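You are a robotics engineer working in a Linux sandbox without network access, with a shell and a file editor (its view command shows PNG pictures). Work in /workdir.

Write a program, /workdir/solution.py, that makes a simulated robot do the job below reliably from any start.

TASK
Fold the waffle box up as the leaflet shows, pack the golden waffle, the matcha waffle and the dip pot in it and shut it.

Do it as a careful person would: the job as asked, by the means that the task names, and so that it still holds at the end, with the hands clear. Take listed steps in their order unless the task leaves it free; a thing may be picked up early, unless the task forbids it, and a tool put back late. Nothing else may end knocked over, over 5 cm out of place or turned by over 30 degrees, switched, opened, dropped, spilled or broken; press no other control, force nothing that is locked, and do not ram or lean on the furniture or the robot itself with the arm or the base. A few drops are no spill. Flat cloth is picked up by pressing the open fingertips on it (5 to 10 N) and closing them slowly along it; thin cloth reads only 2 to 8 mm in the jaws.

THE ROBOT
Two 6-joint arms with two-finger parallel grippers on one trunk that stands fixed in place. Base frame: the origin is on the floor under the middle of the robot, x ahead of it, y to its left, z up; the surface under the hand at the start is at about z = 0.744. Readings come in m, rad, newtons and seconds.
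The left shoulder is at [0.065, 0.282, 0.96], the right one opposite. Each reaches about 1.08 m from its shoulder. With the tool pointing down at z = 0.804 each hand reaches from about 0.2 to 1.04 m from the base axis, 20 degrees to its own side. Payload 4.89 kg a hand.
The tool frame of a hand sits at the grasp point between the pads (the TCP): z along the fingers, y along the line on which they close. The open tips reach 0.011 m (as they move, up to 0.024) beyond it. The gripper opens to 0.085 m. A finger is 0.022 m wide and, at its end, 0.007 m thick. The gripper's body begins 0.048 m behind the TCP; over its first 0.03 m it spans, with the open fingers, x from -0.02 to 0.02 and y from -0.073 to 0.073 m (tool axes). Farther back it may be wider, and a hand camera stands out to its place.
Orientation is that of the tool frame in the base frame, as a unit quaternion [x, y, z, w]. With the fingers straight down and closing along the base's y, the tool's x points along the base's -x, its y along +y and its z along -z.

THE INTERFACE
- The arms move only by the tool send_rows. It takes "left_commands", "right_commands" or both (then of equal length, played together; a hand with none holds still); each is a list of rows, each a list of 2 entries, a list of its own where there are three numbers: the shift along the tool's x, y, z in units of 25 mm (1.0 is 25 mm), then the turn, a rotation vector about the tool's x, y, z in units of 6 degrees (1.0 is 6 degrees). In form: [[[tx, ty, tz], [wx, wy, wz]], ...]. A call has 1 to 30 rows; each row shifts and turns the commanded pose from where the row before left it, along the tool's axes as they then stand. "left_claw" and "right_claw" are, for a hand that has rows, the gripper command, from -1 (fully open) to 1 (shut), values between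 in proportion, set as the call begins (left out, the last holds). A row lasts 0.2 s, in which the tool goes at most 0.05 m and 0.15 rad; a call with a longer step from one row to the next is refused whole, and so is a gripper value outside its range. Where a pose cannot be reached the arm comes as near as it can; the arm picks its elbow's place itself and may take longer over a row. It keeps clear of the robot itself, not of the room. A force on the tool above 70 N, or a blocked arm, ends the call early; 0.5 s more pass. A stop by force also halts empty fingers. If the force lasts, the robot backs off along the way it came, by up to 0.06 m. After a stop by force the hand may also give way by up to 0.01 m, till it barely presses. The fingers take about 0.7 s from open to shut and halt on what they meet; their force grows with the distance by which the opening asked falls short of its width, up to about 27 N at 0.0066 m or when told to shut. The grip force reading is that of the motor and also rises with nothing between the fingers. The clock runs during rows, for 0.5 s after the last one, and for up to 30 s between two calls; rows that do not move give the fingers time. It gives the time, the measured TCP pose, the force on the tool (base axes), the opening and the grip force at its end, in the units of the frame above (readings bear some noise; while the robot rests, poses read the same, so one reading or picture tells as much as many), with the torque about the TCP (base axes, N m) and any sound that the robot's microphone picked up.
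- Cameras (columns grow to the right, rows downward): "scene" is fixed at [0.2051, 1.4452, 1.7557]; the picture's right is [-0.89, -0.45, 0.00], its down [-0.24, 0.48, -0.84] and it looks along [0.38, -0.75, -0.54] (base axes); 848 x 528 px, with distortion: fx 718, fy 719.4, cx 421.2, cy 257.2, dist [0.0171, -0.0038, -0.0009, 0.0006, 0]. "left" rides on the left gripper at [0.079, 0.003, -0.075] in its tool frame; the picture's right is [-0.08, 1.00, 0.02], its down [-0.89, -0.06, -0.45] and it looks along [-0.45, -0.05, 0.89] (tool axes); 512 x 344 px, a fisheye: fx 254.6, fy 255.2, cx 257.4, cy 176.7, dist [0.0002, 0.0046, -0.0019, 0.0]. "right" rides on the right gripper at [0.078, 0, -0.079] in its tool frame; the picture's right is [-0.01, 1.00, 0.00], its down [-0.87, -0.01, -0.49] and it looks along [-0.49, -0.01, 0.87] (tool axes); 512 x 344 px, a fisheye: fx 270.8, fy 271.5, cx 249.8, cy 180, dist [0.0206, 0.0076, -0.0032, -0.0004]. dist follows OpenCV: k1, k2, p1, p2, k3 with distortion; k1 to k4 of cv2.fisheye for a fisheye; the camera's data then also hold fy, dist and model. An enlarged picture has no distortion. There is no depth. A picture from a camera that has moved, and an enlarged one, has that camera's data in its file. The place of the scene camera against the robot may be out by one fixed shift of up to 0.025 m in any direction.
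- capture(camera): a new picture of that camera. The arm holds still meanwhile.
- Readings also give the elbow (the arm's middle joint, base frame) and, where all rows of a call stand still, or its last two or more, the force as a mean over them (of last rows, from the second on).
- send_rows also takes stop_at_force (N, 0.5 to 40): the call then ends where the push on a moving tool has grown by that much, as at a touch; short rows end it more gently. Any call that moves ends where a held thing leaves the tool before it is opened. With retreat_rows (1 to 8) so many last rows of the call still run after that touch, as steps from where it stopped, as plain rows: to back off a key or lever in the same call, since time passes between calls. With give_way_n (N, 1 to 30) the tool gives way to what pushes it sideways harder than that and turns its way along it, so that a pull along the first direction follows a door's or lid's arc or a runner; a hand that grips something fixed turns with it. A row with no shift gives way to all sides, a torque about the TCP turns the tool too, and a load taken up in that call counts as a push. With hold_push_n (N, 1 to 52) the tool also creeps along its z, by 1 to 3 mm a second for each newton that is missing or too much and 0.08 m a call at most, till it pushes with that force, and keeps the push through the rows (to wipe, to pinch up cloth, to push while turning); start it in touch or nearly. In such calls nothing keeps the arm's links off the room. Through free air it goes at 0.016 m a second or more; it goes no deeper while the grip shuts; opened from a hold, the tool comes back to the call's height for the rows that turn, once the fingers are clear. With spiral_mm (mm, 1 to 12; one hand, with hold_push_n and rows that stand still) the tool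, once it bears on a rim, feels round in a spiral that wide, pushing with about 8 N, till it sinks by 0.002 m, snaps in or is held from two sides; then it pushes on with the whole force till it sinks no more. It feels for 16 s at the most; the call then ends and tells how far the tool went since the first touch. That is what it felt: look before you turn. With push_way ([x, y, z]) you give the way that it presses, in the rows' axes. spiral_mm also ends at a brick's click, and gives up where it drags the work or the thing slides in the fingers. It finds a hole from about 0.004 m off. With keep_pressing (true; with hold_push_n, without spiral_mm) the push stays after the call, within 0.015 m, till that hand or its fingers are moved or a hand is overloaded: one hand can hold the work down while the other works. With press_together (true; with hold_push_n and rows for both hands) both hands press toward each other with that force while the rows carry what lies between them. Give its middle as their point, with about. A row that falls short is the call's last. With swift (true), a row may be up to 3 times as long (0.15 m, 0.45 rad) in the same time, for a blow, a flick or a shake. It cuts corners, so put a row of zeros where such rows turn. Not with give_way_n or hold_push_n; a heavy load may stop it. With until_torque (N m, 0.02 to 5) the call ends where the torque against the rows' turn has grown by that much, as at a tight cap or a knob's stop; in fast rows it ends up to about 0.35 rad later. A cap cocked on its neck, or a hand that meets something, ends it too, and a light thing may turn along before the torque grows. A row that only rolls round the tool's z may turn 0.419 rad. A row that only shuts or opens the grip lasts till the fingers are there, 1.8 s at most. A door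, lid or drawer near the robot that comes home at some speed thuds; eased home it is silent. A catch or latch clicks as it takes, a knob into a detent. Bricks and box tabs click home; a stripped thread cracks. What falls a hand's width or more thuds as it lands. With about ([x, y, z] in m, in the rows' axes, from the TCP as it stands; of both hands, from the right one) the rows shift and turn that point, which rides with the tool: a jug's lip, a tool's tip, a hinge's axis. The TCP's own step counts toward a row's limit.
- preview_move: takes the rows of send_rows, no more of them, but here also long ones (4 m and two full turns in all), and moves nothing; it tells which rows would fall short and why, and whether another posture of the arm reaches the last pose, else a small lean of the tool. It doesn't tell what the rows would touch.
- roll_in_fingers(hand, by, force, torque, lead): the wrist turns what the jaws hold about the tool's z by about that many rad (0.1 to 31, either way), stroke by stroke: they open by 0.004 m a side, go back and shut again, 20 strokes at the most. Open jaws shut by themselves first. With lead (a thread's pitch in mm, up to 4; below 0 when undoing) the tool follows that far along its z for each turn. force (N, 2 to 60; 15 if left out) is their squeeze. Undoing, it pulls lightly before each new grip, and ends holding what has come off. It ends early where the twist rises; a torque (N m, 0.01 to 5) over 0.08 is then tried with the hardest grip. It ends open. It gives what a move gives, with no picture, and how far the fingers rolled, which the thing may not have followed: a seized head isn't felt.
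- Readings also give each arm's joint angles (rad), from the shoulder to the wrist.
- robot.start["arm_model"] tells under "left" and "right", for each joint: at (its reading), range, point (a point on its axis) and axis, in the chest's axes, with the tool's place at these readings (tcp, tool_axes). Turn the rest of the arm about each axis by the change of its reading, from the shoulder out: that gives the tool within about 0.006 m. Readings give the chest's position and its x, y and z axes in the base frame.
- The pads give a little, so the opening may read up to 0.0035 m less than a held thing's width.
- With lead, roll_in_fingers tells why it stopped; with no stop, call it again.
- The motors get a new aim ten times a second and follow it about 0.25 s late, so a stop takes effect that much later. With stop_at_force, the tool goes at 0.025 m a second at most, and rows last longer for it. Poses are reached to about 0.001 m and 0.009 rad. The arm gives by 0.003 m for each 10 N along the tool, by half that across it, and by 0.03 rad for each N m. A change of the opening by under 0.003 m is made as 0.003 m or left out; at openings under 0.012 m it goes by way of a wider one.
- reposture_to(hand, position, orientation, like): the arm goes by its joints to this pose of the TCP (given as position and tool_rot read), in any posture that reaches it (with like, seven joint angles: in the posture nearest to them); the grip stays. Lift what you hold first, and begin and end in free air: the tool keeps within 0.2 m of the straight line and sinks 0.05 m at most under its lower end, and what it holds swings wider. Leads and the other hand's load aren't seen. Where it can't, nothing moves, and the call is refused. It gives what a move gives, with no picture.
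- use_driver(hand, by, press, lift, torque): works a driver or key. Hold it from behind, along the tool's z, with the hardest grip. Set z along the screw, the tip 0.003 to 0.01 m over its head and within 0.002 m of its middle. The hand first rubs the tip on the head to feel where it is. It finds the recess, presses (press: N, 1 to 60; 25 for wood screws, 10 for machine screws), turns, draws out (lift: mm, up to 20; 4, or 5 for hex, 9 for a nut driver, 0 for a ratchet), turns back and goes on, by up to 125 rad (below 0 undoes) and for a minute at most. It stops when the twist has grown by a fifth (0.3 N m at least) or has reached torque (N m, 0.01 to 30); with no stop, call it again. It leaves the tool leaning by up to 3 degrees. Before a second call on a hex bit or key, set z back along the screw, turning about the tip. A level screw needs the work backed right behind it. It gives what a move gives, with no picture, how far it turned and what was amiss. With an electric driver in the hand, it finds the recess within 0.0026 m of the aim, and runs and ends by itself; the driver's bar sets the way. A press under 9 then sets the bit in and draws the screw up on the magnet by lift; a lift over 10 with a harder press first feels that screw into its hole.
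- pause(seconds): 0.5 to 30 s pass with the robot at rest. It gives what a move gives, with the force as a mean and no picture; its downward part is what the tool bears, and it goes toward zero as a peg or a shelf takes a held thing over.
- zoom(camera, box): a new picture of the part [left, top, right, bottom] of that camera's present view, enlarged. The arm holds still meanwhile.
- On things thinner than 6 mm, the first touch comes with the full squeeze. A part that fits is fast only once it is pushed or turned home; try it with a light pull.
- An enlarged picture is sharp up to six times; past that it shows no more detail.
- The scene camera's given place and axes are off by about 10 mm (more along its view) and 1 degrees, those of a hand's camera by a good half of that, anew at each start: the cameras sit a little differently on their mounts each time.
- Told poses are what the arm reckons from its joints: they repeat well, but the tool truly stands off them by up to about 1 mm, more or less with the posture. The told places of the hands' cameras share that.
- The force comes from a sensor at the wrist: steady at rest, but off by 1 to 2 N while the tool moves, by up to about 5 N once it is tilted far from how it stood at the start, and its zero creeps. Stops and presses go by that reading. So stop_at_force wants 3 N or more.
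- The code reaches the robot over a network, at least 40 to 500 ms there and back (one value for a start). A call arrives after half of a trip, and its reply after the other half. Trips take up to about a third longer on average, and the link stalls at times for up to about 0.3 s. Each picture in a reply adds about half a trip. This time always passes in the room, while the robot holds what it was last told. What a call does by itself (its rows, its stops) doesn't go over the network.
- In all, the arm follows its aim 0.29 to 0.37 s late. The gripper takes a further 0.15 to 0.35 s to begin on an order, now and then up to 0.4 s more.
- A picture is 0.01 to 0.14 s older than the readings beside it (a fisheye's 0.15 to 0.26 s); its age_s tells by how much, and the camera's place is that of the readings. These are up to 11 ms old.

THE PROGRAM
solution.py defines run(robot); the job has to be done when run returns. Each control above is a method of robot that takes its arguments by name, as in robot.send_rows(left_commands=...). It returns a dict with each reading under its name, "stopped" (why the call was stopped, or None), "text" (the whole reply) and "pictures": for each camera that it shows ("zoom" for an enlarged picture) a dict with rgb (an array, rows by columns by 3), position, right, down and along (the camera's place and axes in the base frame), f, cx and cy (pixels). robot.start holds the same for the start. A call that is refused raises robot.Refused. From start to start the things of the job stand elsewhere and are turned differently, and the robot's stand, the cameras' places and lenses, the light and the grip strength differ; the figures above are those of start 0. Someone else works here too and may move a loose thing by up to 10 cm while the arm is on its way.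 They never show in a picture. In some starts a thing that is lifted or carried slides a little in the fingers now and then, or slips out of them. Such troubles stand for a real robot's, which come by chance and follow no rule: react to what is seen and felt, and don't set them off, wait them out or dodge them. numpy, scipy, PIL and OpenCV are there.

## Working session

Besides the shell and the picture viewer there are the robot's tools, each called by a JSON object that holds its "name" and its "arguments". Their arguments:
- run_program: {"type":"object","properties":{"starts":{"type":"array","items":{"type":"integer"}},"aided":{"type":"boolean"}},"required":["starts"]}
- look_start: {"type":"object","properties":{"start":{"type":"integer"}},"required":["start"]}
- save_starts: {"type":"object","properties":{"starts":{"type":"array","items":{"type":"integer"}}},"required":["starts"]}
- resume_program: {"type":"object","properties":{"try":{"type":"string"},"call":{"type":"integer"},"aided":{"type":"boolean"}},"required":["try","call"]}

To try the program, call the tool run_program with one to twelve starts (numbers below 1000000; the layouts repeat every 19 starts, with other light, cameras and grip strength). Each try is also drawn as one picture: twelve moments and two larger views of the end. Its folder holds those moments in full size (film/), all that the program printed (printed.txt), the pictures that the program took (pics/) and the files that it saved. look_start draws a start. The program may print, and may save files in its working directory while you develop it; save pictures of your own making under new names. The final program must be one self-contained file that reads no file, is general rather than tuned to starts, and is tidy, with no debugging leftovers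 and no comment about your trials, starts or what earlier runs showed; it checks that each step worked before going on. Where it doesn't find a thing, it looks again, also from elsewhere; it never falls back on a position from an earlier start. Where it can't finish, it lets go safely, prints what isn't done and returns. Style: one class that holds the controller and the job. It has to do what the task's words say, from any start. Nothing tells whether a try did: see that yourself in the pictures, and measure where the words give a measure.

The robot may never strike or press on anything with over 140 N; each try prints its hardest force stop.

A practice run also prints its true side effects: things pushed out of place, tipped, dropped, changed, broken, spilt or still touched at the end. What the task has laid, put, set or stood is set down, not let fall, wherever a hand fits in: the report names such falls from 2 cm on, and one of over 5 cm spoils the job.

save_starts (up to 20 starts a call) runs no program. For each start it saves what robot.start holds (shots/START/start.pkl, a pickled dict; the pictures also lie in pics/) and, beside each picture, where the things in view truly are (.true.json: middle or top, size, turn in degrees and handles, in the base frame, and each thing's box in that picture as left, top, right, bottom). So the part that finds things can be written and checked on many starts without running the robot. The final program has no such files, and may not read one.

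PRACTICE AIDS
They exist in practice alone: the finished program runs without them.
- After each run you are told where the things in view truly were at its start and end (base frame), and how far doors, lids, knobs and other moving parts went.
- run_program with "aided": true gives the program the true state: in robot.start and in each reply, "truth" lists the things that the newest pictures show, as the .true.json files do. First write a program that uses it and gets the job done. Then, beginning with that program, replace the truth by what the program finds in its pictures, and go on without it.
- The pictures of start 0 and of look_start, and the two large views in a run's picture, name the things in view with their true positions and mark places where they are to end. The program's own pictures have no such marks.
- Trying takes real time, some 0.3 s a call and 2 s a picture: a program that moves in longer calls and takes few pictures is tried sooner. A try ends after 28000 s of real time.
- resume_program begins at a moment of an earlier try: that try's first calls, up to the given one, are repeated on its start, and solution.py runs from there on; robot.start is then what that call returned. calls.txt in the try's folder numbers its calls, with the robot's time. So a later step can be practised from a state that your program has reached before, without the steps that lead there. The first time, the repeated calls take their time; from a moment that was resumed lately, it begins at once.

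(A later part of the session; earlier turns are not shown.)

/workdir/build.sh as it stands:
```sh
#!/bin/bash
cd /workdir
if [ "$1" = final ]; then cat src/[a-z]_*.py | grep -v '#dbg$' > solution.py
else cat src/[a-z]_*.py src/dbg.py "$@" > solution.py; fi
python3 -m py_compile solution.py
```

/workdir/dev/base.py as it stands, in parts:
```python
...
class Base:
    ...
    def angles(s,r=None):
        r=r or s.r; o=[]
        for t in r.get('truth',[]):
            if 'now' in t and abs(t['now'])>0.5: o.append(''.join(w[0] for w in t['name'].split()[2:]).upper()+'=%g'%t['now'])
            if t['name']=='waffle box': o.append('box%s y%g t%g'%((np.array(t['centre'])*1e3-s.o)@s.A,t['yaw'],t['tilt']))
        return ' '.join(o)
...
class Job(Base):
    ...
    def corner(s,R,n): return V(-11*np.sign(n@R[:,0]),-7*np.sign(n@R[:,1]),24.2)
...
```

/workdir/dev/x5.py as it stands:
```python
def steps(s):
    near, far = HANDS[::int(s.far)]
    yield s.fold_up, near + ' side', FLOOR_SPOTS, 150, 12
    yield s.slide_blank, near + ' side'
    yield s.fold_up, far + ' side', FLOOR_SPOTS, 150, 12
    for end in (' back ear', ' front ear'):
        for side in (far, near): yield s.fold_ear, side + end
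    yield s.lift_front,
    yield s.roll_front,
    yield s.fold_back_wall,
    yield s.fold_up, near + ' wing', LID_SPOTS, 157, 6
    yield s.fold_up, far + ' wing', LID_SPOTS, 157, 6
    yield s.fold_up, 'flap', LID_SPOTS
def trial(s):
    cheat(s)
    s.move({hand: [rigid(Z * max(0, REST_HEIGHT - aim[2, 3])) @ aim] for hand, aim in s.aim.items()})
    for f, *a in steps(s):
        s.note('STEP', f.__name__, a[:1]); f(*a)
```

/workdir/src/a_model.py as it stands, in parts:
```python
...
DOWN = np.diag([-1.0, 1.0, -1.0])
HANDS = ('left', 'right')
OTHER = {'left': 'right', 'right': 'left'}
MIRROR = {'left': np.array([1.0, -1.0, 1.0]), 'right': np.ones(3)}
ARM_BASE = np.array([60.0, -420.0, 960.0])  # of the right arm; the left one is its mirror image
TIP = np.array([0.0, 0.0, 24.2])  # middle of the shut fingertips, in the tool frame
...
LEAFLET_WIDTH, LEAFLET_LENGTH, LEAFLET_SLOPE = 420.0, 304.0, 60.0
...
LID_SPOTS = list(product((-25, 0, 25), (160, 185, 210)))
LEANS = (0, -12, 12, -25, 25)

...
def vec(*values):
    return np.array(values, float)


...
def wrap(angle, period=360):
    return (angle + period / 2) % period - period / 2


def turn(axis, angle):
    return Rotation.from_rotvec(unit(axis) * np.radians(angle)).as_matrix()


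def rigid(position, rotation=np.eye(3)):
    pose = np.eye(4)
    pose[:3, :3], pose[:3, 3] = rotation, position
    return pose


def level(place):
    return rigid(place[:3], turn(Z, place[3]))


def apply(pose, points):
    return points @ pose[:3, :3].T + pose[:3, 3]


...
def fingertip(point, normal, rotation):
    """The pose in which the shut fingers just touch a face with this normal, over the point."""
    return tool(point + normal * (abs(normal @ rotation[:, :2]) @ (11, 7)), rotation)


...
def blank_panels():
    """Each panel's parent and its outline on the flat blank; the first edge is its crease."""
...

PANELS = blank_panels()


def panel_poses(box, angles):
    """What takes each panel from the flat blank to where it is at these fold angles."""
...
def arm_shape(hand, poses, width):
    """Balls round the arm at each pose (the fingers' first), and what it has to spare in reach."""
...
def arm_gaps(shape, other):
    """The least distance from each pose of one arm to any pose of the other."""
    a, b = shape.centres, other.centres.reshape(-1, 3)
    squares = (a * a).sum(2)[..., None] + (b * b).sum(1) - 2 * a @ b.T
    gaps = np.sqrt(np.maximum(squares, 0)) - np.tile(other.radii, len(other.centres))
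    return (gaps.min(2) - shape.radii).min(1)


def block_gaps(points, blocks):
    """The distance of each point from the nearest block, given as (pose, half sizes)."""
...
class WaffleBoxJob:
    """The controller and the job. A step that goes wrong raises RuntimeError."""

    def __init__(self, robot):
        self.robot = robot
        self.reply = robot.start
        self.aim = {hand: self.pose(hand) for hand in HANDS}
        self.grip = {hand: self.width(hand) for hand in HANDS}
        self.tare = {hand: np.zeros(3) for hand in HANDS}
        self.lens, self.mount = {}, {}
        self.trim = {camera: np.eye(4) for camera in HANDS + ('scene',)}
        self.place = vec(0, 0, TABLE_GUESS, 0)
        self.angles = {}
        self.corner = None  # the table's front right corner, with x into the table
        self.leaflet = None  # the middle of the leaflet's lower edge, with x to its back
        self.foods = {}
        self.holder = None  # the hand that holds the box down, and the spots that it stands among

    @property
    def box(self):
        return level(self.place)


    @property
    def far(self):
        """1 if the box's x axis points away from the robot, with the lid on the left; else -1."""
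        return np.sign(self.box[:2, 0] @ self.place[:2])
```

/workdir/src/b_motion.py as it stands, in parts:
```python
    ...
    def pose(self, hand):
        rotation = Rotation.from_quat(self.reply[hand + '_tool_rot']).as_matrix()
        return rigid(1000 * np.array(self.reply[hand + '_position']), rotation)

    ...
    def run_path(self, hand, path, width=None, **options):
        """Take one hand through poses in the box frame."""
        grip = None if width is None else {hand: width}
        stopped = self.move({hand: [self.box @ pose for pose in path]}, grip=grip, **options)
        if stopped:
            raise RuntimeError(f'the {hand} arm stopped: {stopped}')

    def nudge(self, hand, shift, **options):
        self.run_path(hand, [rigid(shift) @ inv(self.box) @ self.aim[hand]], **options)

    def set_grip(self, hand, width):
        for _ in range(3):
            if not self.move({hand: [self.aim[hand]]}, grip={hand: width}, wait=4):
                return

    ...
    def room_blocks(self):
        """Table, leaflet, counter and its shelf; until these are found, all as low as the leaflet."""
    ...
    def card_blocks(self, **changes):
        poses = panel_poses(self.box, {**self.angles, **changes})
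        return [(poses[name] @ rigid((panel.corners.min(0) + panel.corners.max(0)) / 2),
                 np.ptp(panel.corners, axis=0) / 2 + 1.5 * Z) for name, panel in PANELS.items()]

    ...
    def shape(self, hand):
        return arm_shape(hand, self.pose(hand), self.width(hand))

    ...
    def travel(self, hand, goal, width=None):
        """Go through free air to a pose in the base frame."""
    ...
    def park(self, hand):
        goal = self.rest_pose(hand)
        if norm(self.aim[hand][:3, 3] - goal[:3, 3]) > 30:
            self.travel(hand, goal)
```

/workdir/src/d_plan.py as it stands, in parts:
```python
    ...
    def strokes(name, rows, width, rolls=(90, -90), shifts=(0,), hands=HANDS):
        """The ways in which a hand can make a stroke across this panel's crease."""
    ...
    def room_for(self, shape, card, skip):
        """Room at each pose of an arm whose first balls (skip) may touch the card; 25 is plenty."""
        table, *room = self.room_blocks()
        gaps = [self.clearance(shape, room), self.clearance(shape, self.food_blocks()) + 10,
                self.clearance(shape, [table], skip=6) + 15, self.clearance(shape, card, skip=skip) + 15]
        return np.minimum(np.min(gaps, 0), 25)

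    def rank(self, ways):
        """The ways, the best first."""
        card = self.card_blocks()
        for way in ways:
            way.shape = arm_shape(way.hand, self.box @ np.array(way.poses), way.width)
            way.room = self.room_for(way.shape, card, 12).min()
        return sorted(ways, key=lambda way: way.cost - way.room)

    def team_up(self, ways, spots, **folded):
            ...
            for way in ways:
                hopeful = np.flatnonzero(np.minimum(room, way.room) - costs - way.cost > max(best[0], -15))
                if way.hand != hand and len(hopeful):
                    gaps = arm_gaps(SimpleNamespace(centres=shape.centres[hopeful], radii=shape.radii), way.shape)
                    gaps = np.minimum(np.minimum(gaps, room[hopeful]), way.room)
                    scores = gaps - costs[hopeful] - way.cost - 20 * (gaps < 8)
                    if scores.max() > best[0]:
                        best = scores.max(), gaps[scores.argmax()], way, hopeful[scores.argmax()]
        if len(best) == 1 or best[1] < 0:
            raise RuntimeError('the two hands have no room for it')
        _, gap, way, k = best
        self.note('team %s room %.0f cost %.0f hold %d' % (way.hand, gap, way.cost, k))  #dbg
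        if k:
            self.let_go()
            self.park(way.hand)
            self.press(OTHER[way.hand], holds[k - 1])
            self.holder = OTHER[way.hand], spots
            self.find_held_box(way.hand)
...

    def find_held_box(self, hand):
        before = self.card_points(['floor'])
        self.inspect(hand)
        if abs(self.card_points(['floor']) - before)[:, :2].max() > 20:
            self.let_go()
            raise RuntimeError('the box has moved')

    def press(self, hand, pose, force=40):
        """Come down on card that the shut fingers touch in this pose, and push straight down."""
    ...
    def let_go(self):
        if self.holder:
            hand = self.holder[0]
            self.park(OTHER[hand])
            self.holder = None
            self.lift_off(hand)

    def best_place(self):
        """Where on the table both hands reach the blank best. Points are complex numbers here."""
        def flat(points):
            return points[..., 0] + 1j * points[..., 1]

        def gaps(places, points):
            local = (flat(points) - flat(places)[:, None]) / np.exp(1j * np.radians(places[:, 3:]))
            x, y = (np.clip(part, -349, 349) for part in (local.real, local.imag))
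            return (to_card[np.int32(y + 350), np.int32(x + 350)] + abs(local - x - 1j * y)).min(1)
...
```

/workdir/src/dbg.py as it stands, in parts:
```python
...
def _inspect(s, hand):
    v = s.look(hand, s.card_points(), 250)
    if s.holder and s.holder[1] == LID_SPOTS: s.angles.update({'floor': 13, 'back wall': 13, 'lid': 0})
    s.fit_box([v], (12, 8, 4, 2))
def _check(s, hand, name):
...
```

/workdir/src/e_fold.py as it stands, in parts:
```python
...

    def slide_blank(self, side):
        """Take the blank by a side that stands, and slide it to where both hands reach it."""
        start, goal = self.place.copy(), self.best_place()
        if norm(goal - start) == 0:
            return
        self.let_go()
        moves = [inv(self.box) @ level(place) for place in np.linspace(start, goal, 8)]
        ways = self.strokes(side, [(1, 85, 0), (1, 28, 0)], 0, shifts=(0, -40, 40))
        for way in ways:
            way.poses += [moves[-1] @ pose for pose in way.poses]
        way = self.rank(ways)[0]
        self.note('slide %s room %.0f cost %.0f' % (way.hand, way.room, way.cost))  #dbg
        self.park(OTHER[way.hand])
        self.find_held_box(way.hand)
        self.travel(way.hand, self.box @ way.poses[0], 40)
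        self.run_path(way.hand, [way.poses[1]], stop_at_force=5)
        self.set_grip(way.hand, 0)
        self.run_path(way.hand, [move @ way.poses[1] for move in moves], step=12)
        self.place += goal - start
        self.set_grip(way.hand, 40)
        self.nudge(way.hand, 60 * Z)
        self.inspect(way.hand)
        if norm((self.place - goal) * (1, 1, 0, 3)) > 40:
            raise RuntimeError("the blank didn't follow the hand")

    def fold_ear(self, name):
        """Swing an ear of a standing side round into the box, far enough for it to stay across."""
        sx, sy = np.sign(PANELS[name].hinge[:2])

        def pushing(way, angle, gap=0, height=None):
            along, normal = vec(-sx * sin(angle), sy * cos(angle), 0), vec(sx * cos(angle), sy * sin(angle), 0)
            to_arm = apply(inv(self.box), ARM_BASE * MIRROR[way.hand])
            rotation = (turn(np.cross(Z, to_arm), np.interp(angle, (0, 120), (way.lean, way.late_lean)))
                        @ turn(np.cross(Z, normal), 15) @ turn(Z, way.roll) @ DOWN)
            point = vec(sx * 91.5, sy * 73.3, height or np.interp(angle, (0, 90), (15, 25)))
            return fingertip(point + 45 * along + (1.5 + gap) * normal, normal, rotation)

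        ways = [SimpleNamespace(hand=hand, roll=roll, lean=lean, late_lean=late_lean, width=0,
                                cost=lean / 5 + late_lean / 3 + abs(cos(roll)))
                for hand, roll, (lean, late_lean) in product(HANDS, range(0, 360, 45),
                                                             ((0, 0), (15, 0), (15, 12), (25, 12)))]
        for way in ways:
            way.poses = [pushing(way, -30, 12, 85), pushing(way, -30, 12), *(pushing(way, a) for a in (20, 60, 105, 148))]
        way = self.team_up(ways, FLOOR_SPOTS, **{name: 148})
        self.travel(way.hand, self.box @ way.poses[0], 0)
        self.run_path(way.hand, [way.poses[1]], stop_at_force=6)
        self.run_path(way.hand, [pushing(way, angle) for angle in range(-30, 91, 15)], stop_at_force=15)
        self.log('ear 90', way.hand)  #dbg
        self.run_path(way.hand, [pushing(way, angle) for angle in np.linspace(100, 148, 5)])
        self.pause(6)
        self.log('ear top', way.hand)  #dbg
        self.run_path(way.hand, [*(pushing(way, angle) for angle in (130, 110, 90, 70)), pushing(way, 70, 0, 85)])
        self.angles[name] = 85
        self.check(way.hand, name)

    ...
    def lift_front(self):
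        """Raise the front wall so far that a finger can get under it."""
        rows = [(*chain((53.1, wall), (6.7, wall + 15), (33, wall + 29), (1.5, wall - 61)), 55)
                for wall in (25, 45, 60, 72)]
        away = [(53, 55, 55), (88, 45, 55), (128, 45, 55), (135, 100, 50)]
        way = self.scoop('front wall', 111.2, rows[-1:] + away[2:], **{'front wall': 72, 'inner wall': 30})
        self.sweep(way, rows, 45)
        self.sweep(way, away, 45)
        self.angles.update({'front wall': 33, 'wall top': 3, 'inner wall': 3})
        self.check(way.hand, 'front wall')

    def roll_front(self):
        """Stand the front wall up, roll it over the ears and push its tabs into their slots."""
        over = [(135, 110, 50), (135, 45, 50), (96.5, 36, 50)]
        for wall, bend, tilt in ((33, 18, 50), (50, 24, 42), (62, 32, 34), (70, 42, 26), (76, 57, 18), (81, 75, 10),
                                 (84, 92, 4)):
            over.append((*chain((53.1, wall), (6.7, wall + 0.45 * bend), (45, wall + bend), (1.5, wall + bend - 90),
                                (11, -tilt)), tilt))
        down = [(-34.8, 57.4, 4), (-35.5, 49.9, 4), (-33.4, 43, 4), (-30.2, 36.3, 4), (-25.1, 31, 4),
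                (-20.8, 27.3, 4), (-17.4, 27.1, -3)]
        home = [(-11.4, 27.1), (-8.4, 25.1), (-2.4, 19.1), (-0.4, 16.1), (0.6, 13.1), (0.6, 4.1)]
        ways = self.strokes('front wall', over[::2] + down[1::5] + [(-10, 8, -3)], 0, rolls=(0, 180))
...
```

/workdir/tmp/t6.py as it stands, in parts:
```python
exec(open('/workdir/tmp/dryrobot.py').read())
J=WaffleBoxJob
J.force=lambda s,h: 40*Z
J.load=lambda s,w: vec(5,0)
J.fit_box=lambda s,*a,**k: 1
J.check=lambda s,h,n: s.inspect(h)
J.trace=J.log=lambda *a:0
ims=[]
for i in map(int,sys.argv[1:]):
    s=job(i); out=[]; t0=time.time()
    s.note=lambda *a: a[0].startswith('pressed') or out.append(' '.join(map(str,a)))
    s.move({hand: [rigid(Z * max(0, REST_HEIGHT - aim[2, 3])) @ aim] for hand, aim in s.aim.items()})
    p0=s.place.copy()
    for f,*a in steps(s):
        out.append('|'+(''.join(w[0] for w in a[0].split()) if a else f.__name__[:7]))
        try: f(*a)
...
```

View /workdir/tmp/m0.png

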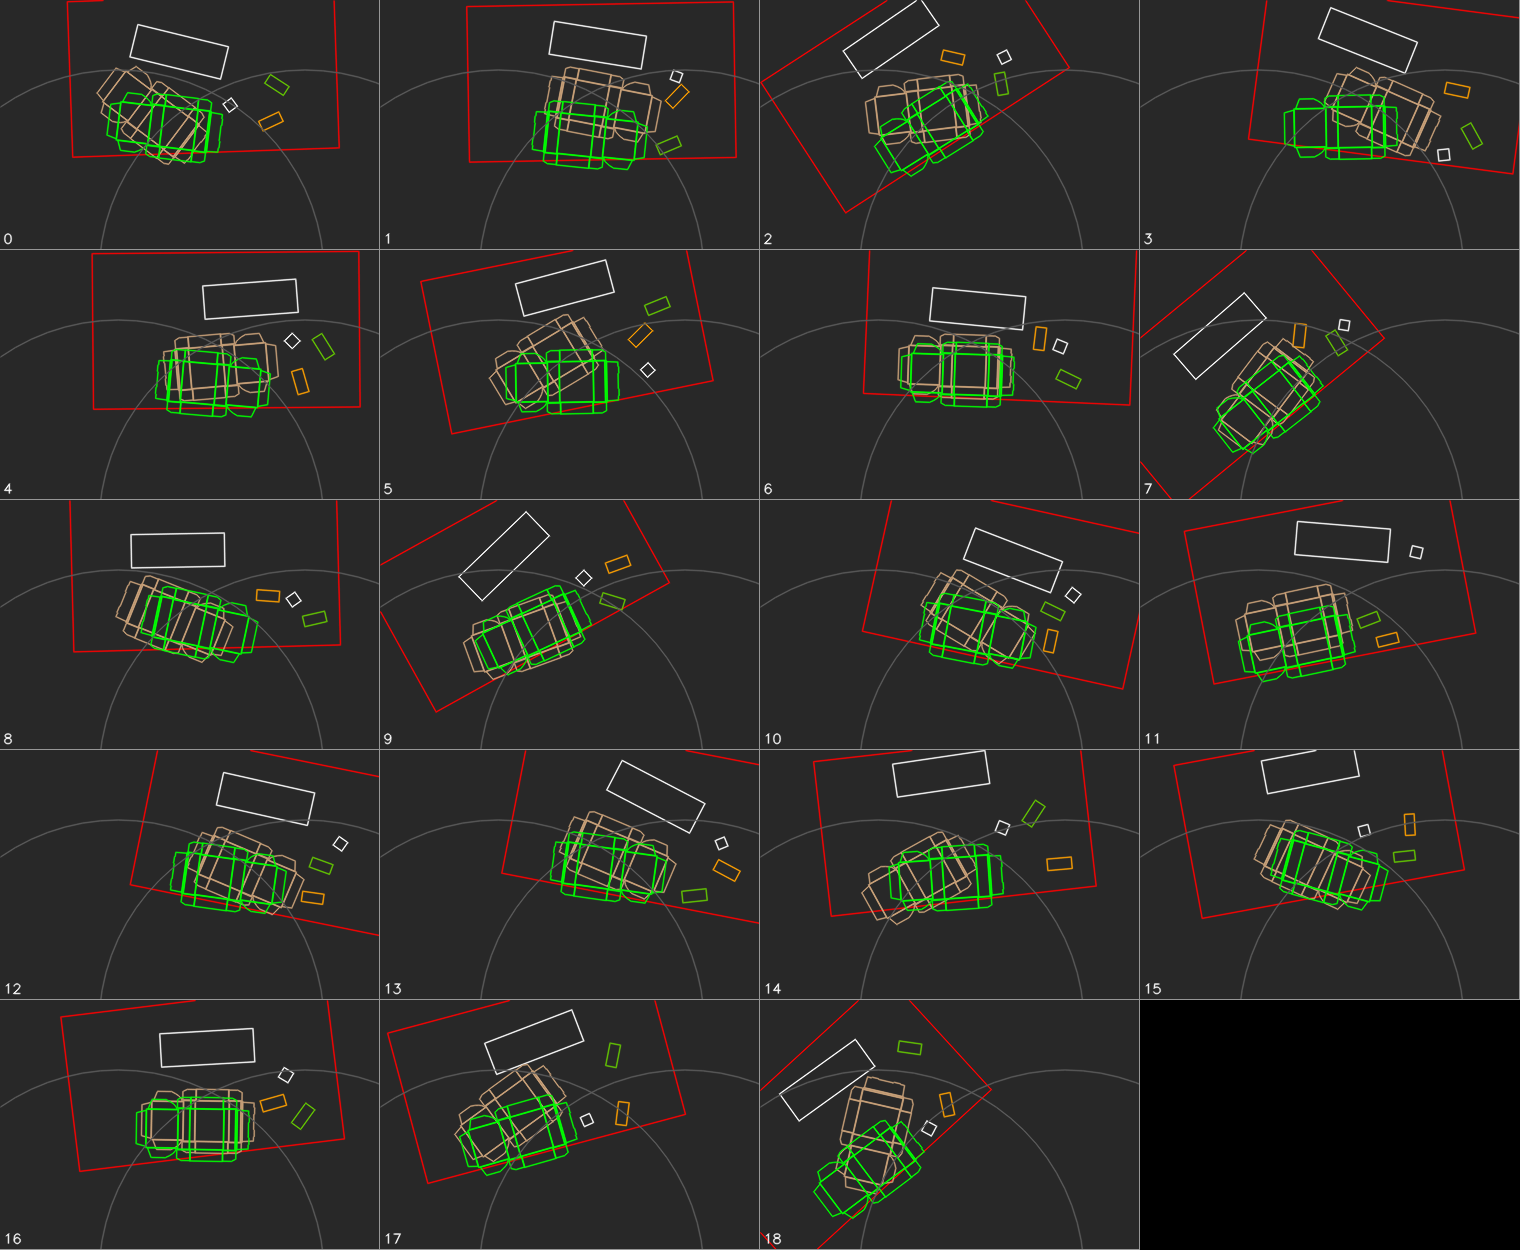

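```bash
cd /workdir && cat >> src/dbg.py <<'E'
def why(s, ways, n=2):
    table, *room = s.room_blocks(); out = []
    for h in HANDS:
      for w in [w for w in s.rank(ways) if w.hand == h][:n]:
        g = lambda b, k: (block_gaps(w.shape.centres[:, k:], b) - w.shape.radii[k:])
        f = lambda a, k=0: '%.0f@%s' % (a.min(), ','.join(str(i + (k if j else 0)) for j, i in enumerate(np.unravel_index(a.argmin(), a.shape))))
        out.append('%s c%.0f: sp %s leaf %s ctr %s tab %s card %s' % (w.hand[0], w.cost, f(w.shape.spare), f(g(room[:1], 0)), f(g(room[1:], 0)), f(g([table], 6), 6), f(g(s.card_blocks(), 12), 12)))
    return '\n    ' + '\n    '.join(out) + '\n'
E
python3 - <<'E'
p='/workdir/src/d_plan.py'; t=open(p).read()
t=t.replace("""        if len(best) == 1 or best[1] < 0:
""","""        self.note(why(self, ways, 1)) if len(best) == 1 or best[1] < 8 else 0  #dbg
        if len(best) == 1 or best[1] < 0:
""")
open(p,'w').write(t)
E
./build.sh dev/x5.py; export OMP_NUM_THREADS=1; (timeout 550 python3 tmp/t6.py 5 7 8 9 > tmp/o1.txt 2>&1 & timeout 550 python3 tmp/t6.py 10 15 18 > tmp/o2.txt 2>&1; wait; cat tmp/o1.txt tmp/o2.txt | sed 's/:25\/0//g; s/  */ /g')
```

```text
5 14s sim 621 |ls L* |ls best place [-120. -84. 0. -30.]/6.0 was 98.6 slide L |rs L* |rbe L:17/1 |lbe L* |rfe R:25/3* |lfe R* |lift_fr 
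 l c8: sp -18@5 leaf 356@1,3 ctr 85@6,24 tab 27@3,6 card 63@1,19
 r c8: sp 263@6 leaf 356@1,3 ctr 2@5,41 tab 27@3,6 card 63@1,19
 R:2/8 |roll_fr 
 l c8: sp -22@0 leaf 336@5,3 ctr 74@0,24 tab 35@7,6 card 18@7,12
 r c8: sp 113@2 leaf 336@5,3 ctr -5@0,39 tab 35@7,6 card 18@7,12
 FAIL the two hands have no:for it |fold_ba L:13/0* |lw L:14/4* |rw L* |f L:24/0
7 15s sim 720 |ls L:22/0* |ls best place [-60. -24. 0. -15.]/88.4 was 197.3 slide L |rs L* |rbe L* |lbe L* |rfe L:23/0* |lfe R:25/7* |lift_fr 
 l c8: sp 20@5 leaf 285@1,3 ctr 5@6,24 tab 27@3,6 card 63@1,19
 r c8: sp 82@5 leaf 285@1,3 ctr -33@6,40 tab 27@3,6 card 63@1,19
 L:5/8* |roll_fr 
 l c8: sp 16@0 leaf 281@7,3 ctr 5@0,24 tab 35@7,6 card 18@7,12
 r c0: sp -30@0 leaf 254@7,11 ctr -42@0,35 tab 44@7,6 card 33@7,13
 L:3/8* |fold_ba L:9/0* |lw L:11/4* |rw L* |f L
8 11s sim 652 |rs L* |rs best place [ -36. -108. 0. 10.]/14.3 was 37.0 slide L |ls R:25/8* |lbe R:23/9 |rbe R* |lfe L:25/3* |rfe L* |lift_fr L* |roll_fr L* |fold_ba 
 l c8: sp 14@3 leaf 263@8,3 ctr 132@3,24 tab 27@3,6 card 66@1,19
 r c8: sp 1@8 leaf 263@8,3 ctr -21@3,42 tab 27@3,6 card 66@1,19
 FAIL the two hands have no:for it |rw R* |lw R* |f R
9 11s sim 623 |ls R* |ls best place [ 36. -48. 0. 5.]/62.2 was 87.0 slide L |rs L* |rbe L* |lbe L |rfe L:23/3* |lfe R:25/7* |lift_fr 
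 l c8: sp -70@5 leaf 299@4,0 ctr 46@6,24 tab 27@3,6 card 63@1,19
 r c8: sp 127@0 leaf 299@4,0 ctr 4@6,39 tab 27@3,6 card 63@1,19
 R:4/8 |roll_fr 
 l c8: sp -74@0 leaf 272@5,3 ctr 37@0,24 tab 35@7,6 card 18@7,12
 r c8: sp 103@6 leaf 272@5,3 ctr -4@0,39 tab 35@7,6 card 18@7,12
 FAIL the two hands have no:for it |fold_ba L:13/0* |lw L:11/4* |rw L* |f L
10 14s sim 646 |rs L* |rs best place [-84. 12. 0. 20.]/4.9 was 28.9 slide L |ls R:25/4* |lbe R:25/3* |rbe R |lfe L:25/3* |rfe L* |lift_fr L* |roll_fr L* |fold_ba 
 l c8: sp -53@3 leaf 209@1,0 ctr 146@3,24 tab 27@3,6 card 66@1,19
 r c8: sp 84@8 leaf 209@1,0 ctr -7@3,41 tab 27@3,6 card 66@1,19
 FAIL the two hands have no:for it |rw R* |lw R* |f R:24/0
15 11s sim 560 |rs L* |rs best place [-36. -72. 0. 10.]/24.3 was 38.4 slide L |ls 
 l c0: sp -2@0 leaf 175@1,7 ctr 442@0,19 tab 34@1,6 card 71@1,12
 r c8: sp -3@0 leaf 215@1,6 ctr 120@0,46 tab 34@1,6 card 59@1,19
 FAIL the two hands have no:for it |lbe R:25/10* |rbe R:23/0 |lfe L:25/3* |rfe L* |lift_fr L* |roll_fr L* |fold_ba 
 l c8: sp 62@3 leaf 348@8,3 ctr 145@3,24 tab 27@3,6 card 66@1,19
 r c8: sp -52@8 leaf 348@8,3 ctr 0@3,42 tab 27@3,6 card 66@1,19
 FAIL the two hands have no:for it |rw R* |lw R* |f R
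18 12s sim 626 |ls L:15/4* |ls best place [-180. -12. 0. -40.]/113.4 was 378.5 slide L |rs L* |rbe L* |lbe 
 l c0: sp -18@2 leaf 342@5,8 ctr 469@5,19 tab 45@1,9 card 39@3,13
 r c10: sp -41@5 leaf 361@5,19 ctr 270@5,46 tab 28@1,9 card 34@3,13
 FAIL the two hands have no:for it |rfe L:23/0* |lfe R:17/8* |lift_fr L:17/0* |roll_fr L:17/0* |fold_ba L:9/0* |lw 
 l c8: sp 18@1 leaf 347@4,8 ctr 532@4,24 tab 34@1,9 card 8@1,13
 r c8: sp -63@4 leaf 347@4,11 ctr 288@0,46 tab 34@1,6 card 8@1,12
 FAIL the two hands have no:for it |rw L:12/4* |f L*
```

```bash
cd /workdir && python3 - <<'E'
p='/workdir/src/d_plan.py'; t=open(p).read()
a=t.index("    def rank(self"); b=t.index("    def find_held_box")
t=t[:a]+'''    def rank(self, ways, card):
        """The ways, the best first."""
        for way in ways:
            way.shape = arm_shape(way.hand, self.box @ np.array(way.poses), way.width)
            way.room = self.room_for(way.shape, card, 12).min()
        return sorted(ways, key=lambda way: way.cost - way.room)

    def pair(self, ways, spots, folded, least=-40):
        """The best way together with a pose in which the other hand holds the box, and their score."""
        held = LID_HELD if spots is LID_SPOTS else {}
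        ways = self.rank(ways, self.card_blocks(**held))
        card = self.card_blocks(**held) + self.card_blocks(**held, **folded)
        best = SimpleNamespace(score=least, room=-np.inf)
        for hand in OTHER[ways[0].hand], ways[0].hand:
            own = [way for way in ways if way.hand != hand and way.room - way.cost + 5 > best.score]
            if not own:
                continue
            holds = np.array([inv(self.box) @ self.pose(hand)] + [rigid((x, y, 3)) @ pose for x, y in spots for pose in HOLDS])
            shape = arm_shape(hand, self.box @ holds, 0)
            room = self.room_for(shape, card, 6)
            costs = norm(holds[:, :2, 3] + TIP[2] * holds[:, :2, 2] - np.mean(spots, 0), axis=1) / 30
            costs += 4 * (1 + holds[:, 2, 2])
            costs[0] = -5 if self.holder and (self.holder.hand, self.holder.spots) == (hand, spots) else np.inf
            for way in own:
                hopeful = np.flatnonzero(np.minimum(room, way.room) - costs - way.cost > best.score)
                if len(hopeful):
                    gaps = arm_gaps(SimpleNamespace(centres=shape.centres[hopeful], radii=shape.radii), way.shape)
                    gaps = np.minimum(np.minimum(gaps, room[hopeful]), way.room)
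                    scores = gaps - costs[hopeful] - way.cost - 2 * np.maximum(10 - gaps, 0)
                    k = scores.argmax()
                    if scores[k] > best.score:
                        best = SimpleNamespace(score=scores[k], room=gaps[k], way=way,
                                               hold=holds[hopeful[k]] if hopeful[k] else None)
                        best.why = way.room, room[hopeful[k]], hopeful[k]  #dbg
        return best

    def team_up(self, ways, spots, **folded):
        """Choose a way, and hold the box down with the other hand, clear of it and of the folded card."""
        plan = self.make_room(lambda least: self.pair(ways, spots, folded, least))
        self.note('team %s room %.0f cost %.0f hold %d' % (plan.way.hand, plan.room, plan.way.cost, plan.hold is not None), *(['(%.0f %.0f %d)' % plan.why] if plan.room < 15 else []))  #dbg
        hand = plan.way.hand
        if plan.hold is not None:
            self.let_go()
            self.park(hand)
            self.press(OTHER[hand], plan.hold)
            held = LID_HELD if spots is LID_SPOTS else {}
            self.holder = SimpleNamespace(hand=OTHER[hand], spots=spots,
                                          free={name: self.angles.get(name, 0) for name in held})
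            self.angles.update(held)
            self.find_held_box(hand)
        return plan.way

'''+t[b:]
t=t.replace("""            hand = self.holder[0]
            self.park(OTHER[hand])
""","""            hand = self.holder.hand
            self.park(OTHER[hand])
            self.angles.update(self.holder.free)
""")
a=t.index("    def best_place")
t=t[:a]+'''    def other_places(self):
        """Places along the table's edge that the box can be slid to, as (cost, place), the handiest first."""
        outline = vec(*product((-0.5, 0, 0.5), (-0.5, 0.5), (0, 1)))
        things = [apply(level(food.place), outline * food.size) for food in self.foods.values()]
        things = np.concatenate(things + [apply(level(self.leaflet), np.linspace(-Y, Y, 12) * LEAFLET_WIDTH / 2)])
        card = self.card_blocks()

        def gap(place):
            return block_gaps(apply(self.box @ inv(level(place)), things), card).min()

        borne, margins = np.r_[PANELS['floor'].corners, [200 * Y]], vec(18, 18, 18, 18, 45)
        places, least = [], min(12, gap(self.place) - 2)
        for along, skew in product(range(300, 1000, 40), (-24, -12, 0, 12, 24)):
            yaw = skew + 90 - 90 * self.far
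            middle = apply(level(self.corner), vec((margins - borne @ turn(Z, yaw)[0]).max(), along, 0))
            place = np.r_[middle[:2], self.place[2], self.place[3] + wrap(self.corner[3] + yaw - self.place[3])]
            if gap(place) > 35 and min(map(gap, np.linspace(self.place, place, 9))) > least:
                reach = max(norm(apply(level(place), 60 * Y) - ARM_BASE * MIRROR[hand]) for hand in HANDS)
                places.append((reach / 20 + abs(skew) / 12, place))
        places.sort(key=lambda entry: entry[0])
        return [(cost - places[0][0], place) for cost, place in places]

    def make_room(self, planner):
        """The planner's best plan. If it is cramped here and less so elsewhere, slide the box there first."""
        plan, goal = planner(-40), None
        if plan.score < 17 and self.angles.get(self.near + ' side'):
            here, holder, best = self.place, self.holder, plan.score - 4
            self.holder = None
            for cost, self.place in self.other_places():
                least = max(best + cost, plan.score + 4)
                score = planner(least).score if least < 24 else least
                if score > least:
                    best, goal = score - cost, self.place
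            self.place, self.holder = here, holder
        if goal is not None:
            self.note('move by', goal - self.place, 'score %.0f to %.0f' % (plan.score, best))  #dbg
            self.slide_box(goal)
            plan = planner(-40)
        if plan.room < 0:
            raise RuntimeError('the hands have no room for it')
        return plan

    def slide_box(self, goal):
        """Pinch the near side and slide the box to another place."""
        self.let_go()
        start = self.place.copy()
        moves = [inv(self.box) @ level(place) for place in np.linspace(start, goal, 8)]
        ways = self.strokes(self.near + ' side', [(1, 85, 0), (1, 28, 0)], 0, shifts=(0, -30, 30))
        for way in ways:
            way.poses += [move @ way.poses[1] for move in moves]
        way = self.rank(ways, [])[0]
        self.note('slide %s room %.0f cost %.0f' % (way.hand, way.room, way.cost))  #dbg
        if way.room < 0:
            raise RuntimeError('no hand can slide the box')
        self.park(OTHER[way.hand])
        self.find_held_box(way.hand)
        self.travel(way.hand, self.box @ way.poses[0], 40)
        self.run_path(way.hand, [way.poses[1]], stop_at_force=5)
        self.set_grip(way.hand, 0)
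        self.run_path(way.hand, way.poses[2:], step=12)
        self.place += goal - start
        self.set_grip(way.hand, 40)
        self.nudge(way.hand, 60 * Z)
        self.find_held_box(way.hand)
'''
open(p,'w').write(t)
p='/workdir/src/e_fold.py'; t=open(p).read()
a=t.index("    def slide_blank"); b=t.index("    def fold_ear")
t=t[:a]+t[b:]
t=t.replace("away = [(53, 55, 55), (88, 45, 55), (128, 45, 55), (135, 100, 50)]","away = [(53, 55, 55), (88, 45, 55), (122, 45, 40), (122, 100, 30)]")
t=t.replace("over = [(135, 110, 50), (135, 45, 50), (96.5, 36, 50)]","over = [(130, 110, 30), (130, 40, 35), (96.5, 36, 50)]")
t=t.replace("""            to_arm = apply(inv(self.box), ARM_BASE * MIRROR[way.hand])
            rotation = (turn(np.cross(Z, to_arm), np.interp""","""            rotation = (turn(np.cross(Z, arms[way.hand]), np.interp""")
t=t.replace("""        sx, sy = np.sign(PANELS[name].hinge[:2])
""","""        sx, sy = np.sign(PANELS[name].hinge[:2])
        arms = {hand: apply(inv(self.box), ARM_BASE * MIRROR[hand]) for hand in HANDS}
""")
open(p,'w').write(t)
p='/workdir/src/a_model.py'; t=open(p).read()
t=t.replace("LEANS = (","LID_HELD = {'floor': 13, 'back wall': 13, 'lid': 0}  # the tray tips up while the lid is held down\nLEANS = (")
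t=t.replace("PANELS = blank_panels()\n","""PANELS = blank_panels()
HOLDS = [fingertip(np.zeros(3), Z, turn(Z, bearing) @ turn(Y, tilt) @ turn(Z, roll) @ DOWN)
         for bearing, tilt, roll in product(range(0, 360, 30), (20, 30, 40, 50), (0, 180))]
""")
t+='''
    @property
    def near(self):
        """Which side of the box is nearer to the robot."""
        return 'left' if self.far > 0 else 'right'
'''
open(p,'w').write(t)
p='/workdir/src/dbg.py'; t=open(p).read()
t=t.replace("    if s.holder and s.holder[1] == LID_SPOTS: s.angles.update({'floor': 13, 'back wall': 13, 'lid': 0})\n","").replace("s.rank(ways)","s.rank(ways, s.card_blocks())")
open(p,'w').write(t)
E
sed -i '/slide_blank/d' dev/x5.py
cat > dry.sh <<'E'
#!/bin/bash
# usage: dry.sh script starts...
cd /workdir; export OMP_NUM_THREADS=1; f=$1; shift; a=("$@"); n=$(( (${#a[@]}+1)/2 ))
timeout 560 python3 $f "${a[@]:0:$n}" > tmp/o1.txt 2>&1 & timeout 560 python3 $f "${a[@]:$n}" > tmp/o2.txt 2>&1; wait
cat tmp/o1.txt tmp/o2.txt | sed 's/:25\/0//g; s/  */ /g'
E
chmod +x dry.sh; ./build.sh dev/x5.py; ./dry.sh tmp/t6.py $(seq 0 18)
```

```text
0 19s sim 679 |ls L* |rs L* |rbe L:25/3 |lbe L |rfe R:25/3* |lfe R* |lift_fr R* |roll_fr R:25/4* |fold_ba move by [ -10.7 -170.5 0. 51. ] score -40 to 4 slide L L:9/0* (25 9 464) |lw L* |rw L* |f L:24/0
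1 20s sim 784 |rs L* |ls move by [-148.9 80.4 0. 12. ] score -40 to 24 slide L L* |lbe R:25/3* |rbe R |lfe L* |rfe L* |lift_fr L* |roll_fr L* |fold_ba move by [23.2 0.4 0. 24. ] score -5 to 0 slide L R:9/0* (25 9 464) |rw R* |lw move by [-23.2 -0.4 0. -24. ] score 8 to 24 slide L R* |f R:24/0
2 30s sim 802 |ls R* |rs move by [-38.2 -48.6 0. 26. ] score 10 to 24 slide L L* |rbe L* |lbe L* |rfe move by [-75.5 141.8 0. 12. ] score 11 to 21 slide L L* |lfe R:25/7* |lift_fr R:25/8 |roll_fr move by [ 65.4 -100.6 0. -24. ] score 16 to 19 slide L R:23/0* |fold_ba L:9/0* (25 9 464) |lw L* |rw L* |f L
3 25s sim 787 |ls L* |rs R* |rbe move by [-44.8 147.1 0. 28.5] score 9 to 20 slide L L:25/3* |lbe L |rfe R:25/3* |lfe R* |lift_fr R* |roll_fr R* |fold_ba move by [-13.8 1.8 0. -12. ] score 0 to 4 slide L L:9/0* (25 9 464) |lw L* |rw L* |f L:24/0
4 20s sim 756 |rs L* |ls move by [-76. 51.3 0. -4.5] score 17 to 24 slide L L* |lbe R:25/3* |rbe R |lfe L:25/1* |rfe L* |lift_fr L* |roll_fr L* |fold_ba move by [23.2 0.2 0. 24. ] score -4 to 0 slide L R:9/0* (24 9 464) |rw R* |lw move by [-23.2 -0.2 0. -24. ] score -25 to 24 slide L R* |f R:24/0
5 29s sim 722 |ls L* |rs L:23/4 |rbe L:23/3 |lbe L:23/0 |rfe move by [-115.3 -148. 0. -19.5] score -32 to 21 slide L R:25/3* |lfe R* |lift_fr move by [-23.9 117.6 0. 0. ] score -40 to 22 slide L R* |roll_fr move by [-8. 39.2 0. 0. ] score 16 to 19 slide L R* |fold_ba L:9/0* (25 9 464) |lw L* |rw L* |f L:24/0
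6 25s sim 845 |ls L* |rs move by [-34.6 -69.6 0. -0.5] score -17 to 20 slide L R:25/4* |rbe move by [15.6 39.4 0. 12. ] score 15 to 19 slide L L:25/3* |lbe L |rfe move by [-15.6 -39.4 0. -12. ] score 15 to 21 slide L R:25/3* |lfe R* |lift_fr R* |roll_fr move by [ 1.7 40. 0. 0. ] score 16 to 22 slide L R* |fold_ba L:9/0* (22 9 464) |lw L* |rw L* |f L:24/0
7 35s sim 814 |ls L:22/0* |rs L* |rbe L* |lbe L:24/0* |rfe L:23/0* |lfe move by [-56.4 -14.1 0. -13.5] score 8 to 17 slide L R:25/7* |lift_fr move by [-50.9 61.7 0. 0. ] score 12 to 23 slide L L* |roll_fr L:22/4* |fold_ba move by [ 50.9 -61.7 0. 0. ] score -8 to 2 slide L L:8/0* (25 8 176) |lw move by [ 68.8 -47. 0. 24. ] score 11 to 22 slide L R* |rw L* |f L
8 34s sim 783 |rs L* |ls move by [-45.9 -61.4 0. 23.5] score 7 to 24 slide L L* |lbe move by [ 26.3 -119.4 0. -24. ] score 17 to 21 slide L R:25/3* |rbe R |lfe move by [-28.4 199.3 0. 24. ] score 15 to 21 slide L L* |rfe L* |lift_fr L* |roll_fr L* |fold_ba move by [ 11.8 80.3 0. -12. ] score -40 to -33 slide L FAIL the hands have no:for it |rw R* |lw L* |f R*
9 21s sim 680 |ls R* |rs L* |rbe L* |lbe L |rfe L:23/0* |lfe R:25/7* |lift_fr R:21/0 |roll_fr R:23/4* |fold_ba L:9/0* (25 9 464) |lw L:25/4* |rw L* |f L*
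10 18s sim 697 |rs L* |ls R:25/4* |lbe R:25/3* |rbe R |lfe move by [-77.6 35.6 0. 18.5] score -40 to 21 slide L L:25/3* |rfe L* |lift_fr L* |roll_fr L* |fold_ba R:9/8* (13 9 464) |rw R* |lw R* |f R
11 20s sim 760 |ls R* |rs L* |rbe L:18/0 |lbe L* |rfe move by [-90.6 -8.4 0. -1. ] score 17 to 22 slide L L:23/0* |lfe R* |lift_fr R:21/0* |roll_fr R* |fold_ba L:9/0* (25 9 464) |lw L* |rw L* |f L:24/0
12 19s sim 774 |rs L* |ls R* |lbe R:25/3* |rbe R |lfe move by [-35.9 147.1 0. 11.5] score 4 to 21 slide L L:25/3* |rfe L* |lift_fr L* |roll_fr L* |fold_ba move by [ 14.8 -43.8 0. 24. ] score 0 to -1 slide L R:9/0* (25 9 464) |rw R* |lw move by [-14.8 43.8 0. -24. ] score -36 to 24 slide L R* |f R
13 22s sim 806 |rs L* |ls move by [-51. 27.2 0. -12. ] score 14 to 21 slide L R* |lbe R:25/3* |rbe R* |lfe move by [-7.5 83. 0. 24. ] score -40 to 14 slide L L:25/10* |rfe L* |lift_fr L* |roll_fr L* |fold_ba move by [ -1.6 -81.2 0. 12. ] score -4 to 1 slide L R:9/0* (9 9 464) |rw R* |lw R:17/0 |f R*
14 22s sim 670 |ls R* |rs L* |rbe L* |lbe L* |rfe L:23/3* |lfe R:25/7* |lift_fr R:25/4 |roll_fr R:25/4* |fold_ba L:9/0* (25 9 464) |lw L* |rw L* |f L
15 30s sim 911 |rs L* |ls move by [-73.1 7.8 0. 35.5] score -22 to 24 slide L L* |lbe L:22/3* |rbe R:25/7* |lfe L* |rfe L* |lift_fr L* |roll_fr L* |fold_ba move by [-15.5 159.9 0. -12. ] score -40 to -24 slide L L:2/4* (3 2 779) |rw R* |lw L* |f R*
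16 28s sim 801 |ls L* |rs move by [-45.8 32.7 0. 8. ] score 14 to 23 slide L L* |rbe L:25/3* |lbe L |rfe R:25/3* |lfe R* |lift_fr move by [-4.9 39.7 0. 0. ] score 10 to 23 slide L R* |roll_fr move by [-4.9 39.7 0. 0. ] score 16 to 19 slide L R* |fold_ba L:9/0* (25 9 464) |lw L* |rw L* |f L:24/0
17 19s sim 767 |ls L:19/0* |rs L:20/0* |rbe move by [-115.1 -36. 0. -21. ] score 17 to 24 slide L L* |lbe L |rfe L:22/0* |lfe R:25/7* |lift_fr R:19/0 |roll_fr R:24/4* |fold_ba L:9/0* (25 9 464) |lw move by [ 31.1 -115.9 0. 0. ] score 15 to 23 slide L L* |rw L* |f L:24/0
18 51s sim 872 |ls L:15/4* |rs move by [-193.6 15.2 0. -34.5] score 7 to 24 slide L L* |rbe L* |lbe move by [ 71.2 -43.3 0. 24. ] score -40 to 21 slide L L:24/0* |rfe L:25/1* |lfe L:12/0* (14 12 423) |lift_fr move by [-71.2 43.3 0. -24. ] score -40 to 24 slide L L* |roll_fr L:20/4* |fold_ba move by [ 64.3 -49.6 0. -12. ] score -12 to 1 slide L L:9/0* (25 9 176) |lw L:14/0* (14 19 62) |rw move by [ 16.8 -38.9 0. 12. ] score 16 to 24 slide L L* |f L*
```

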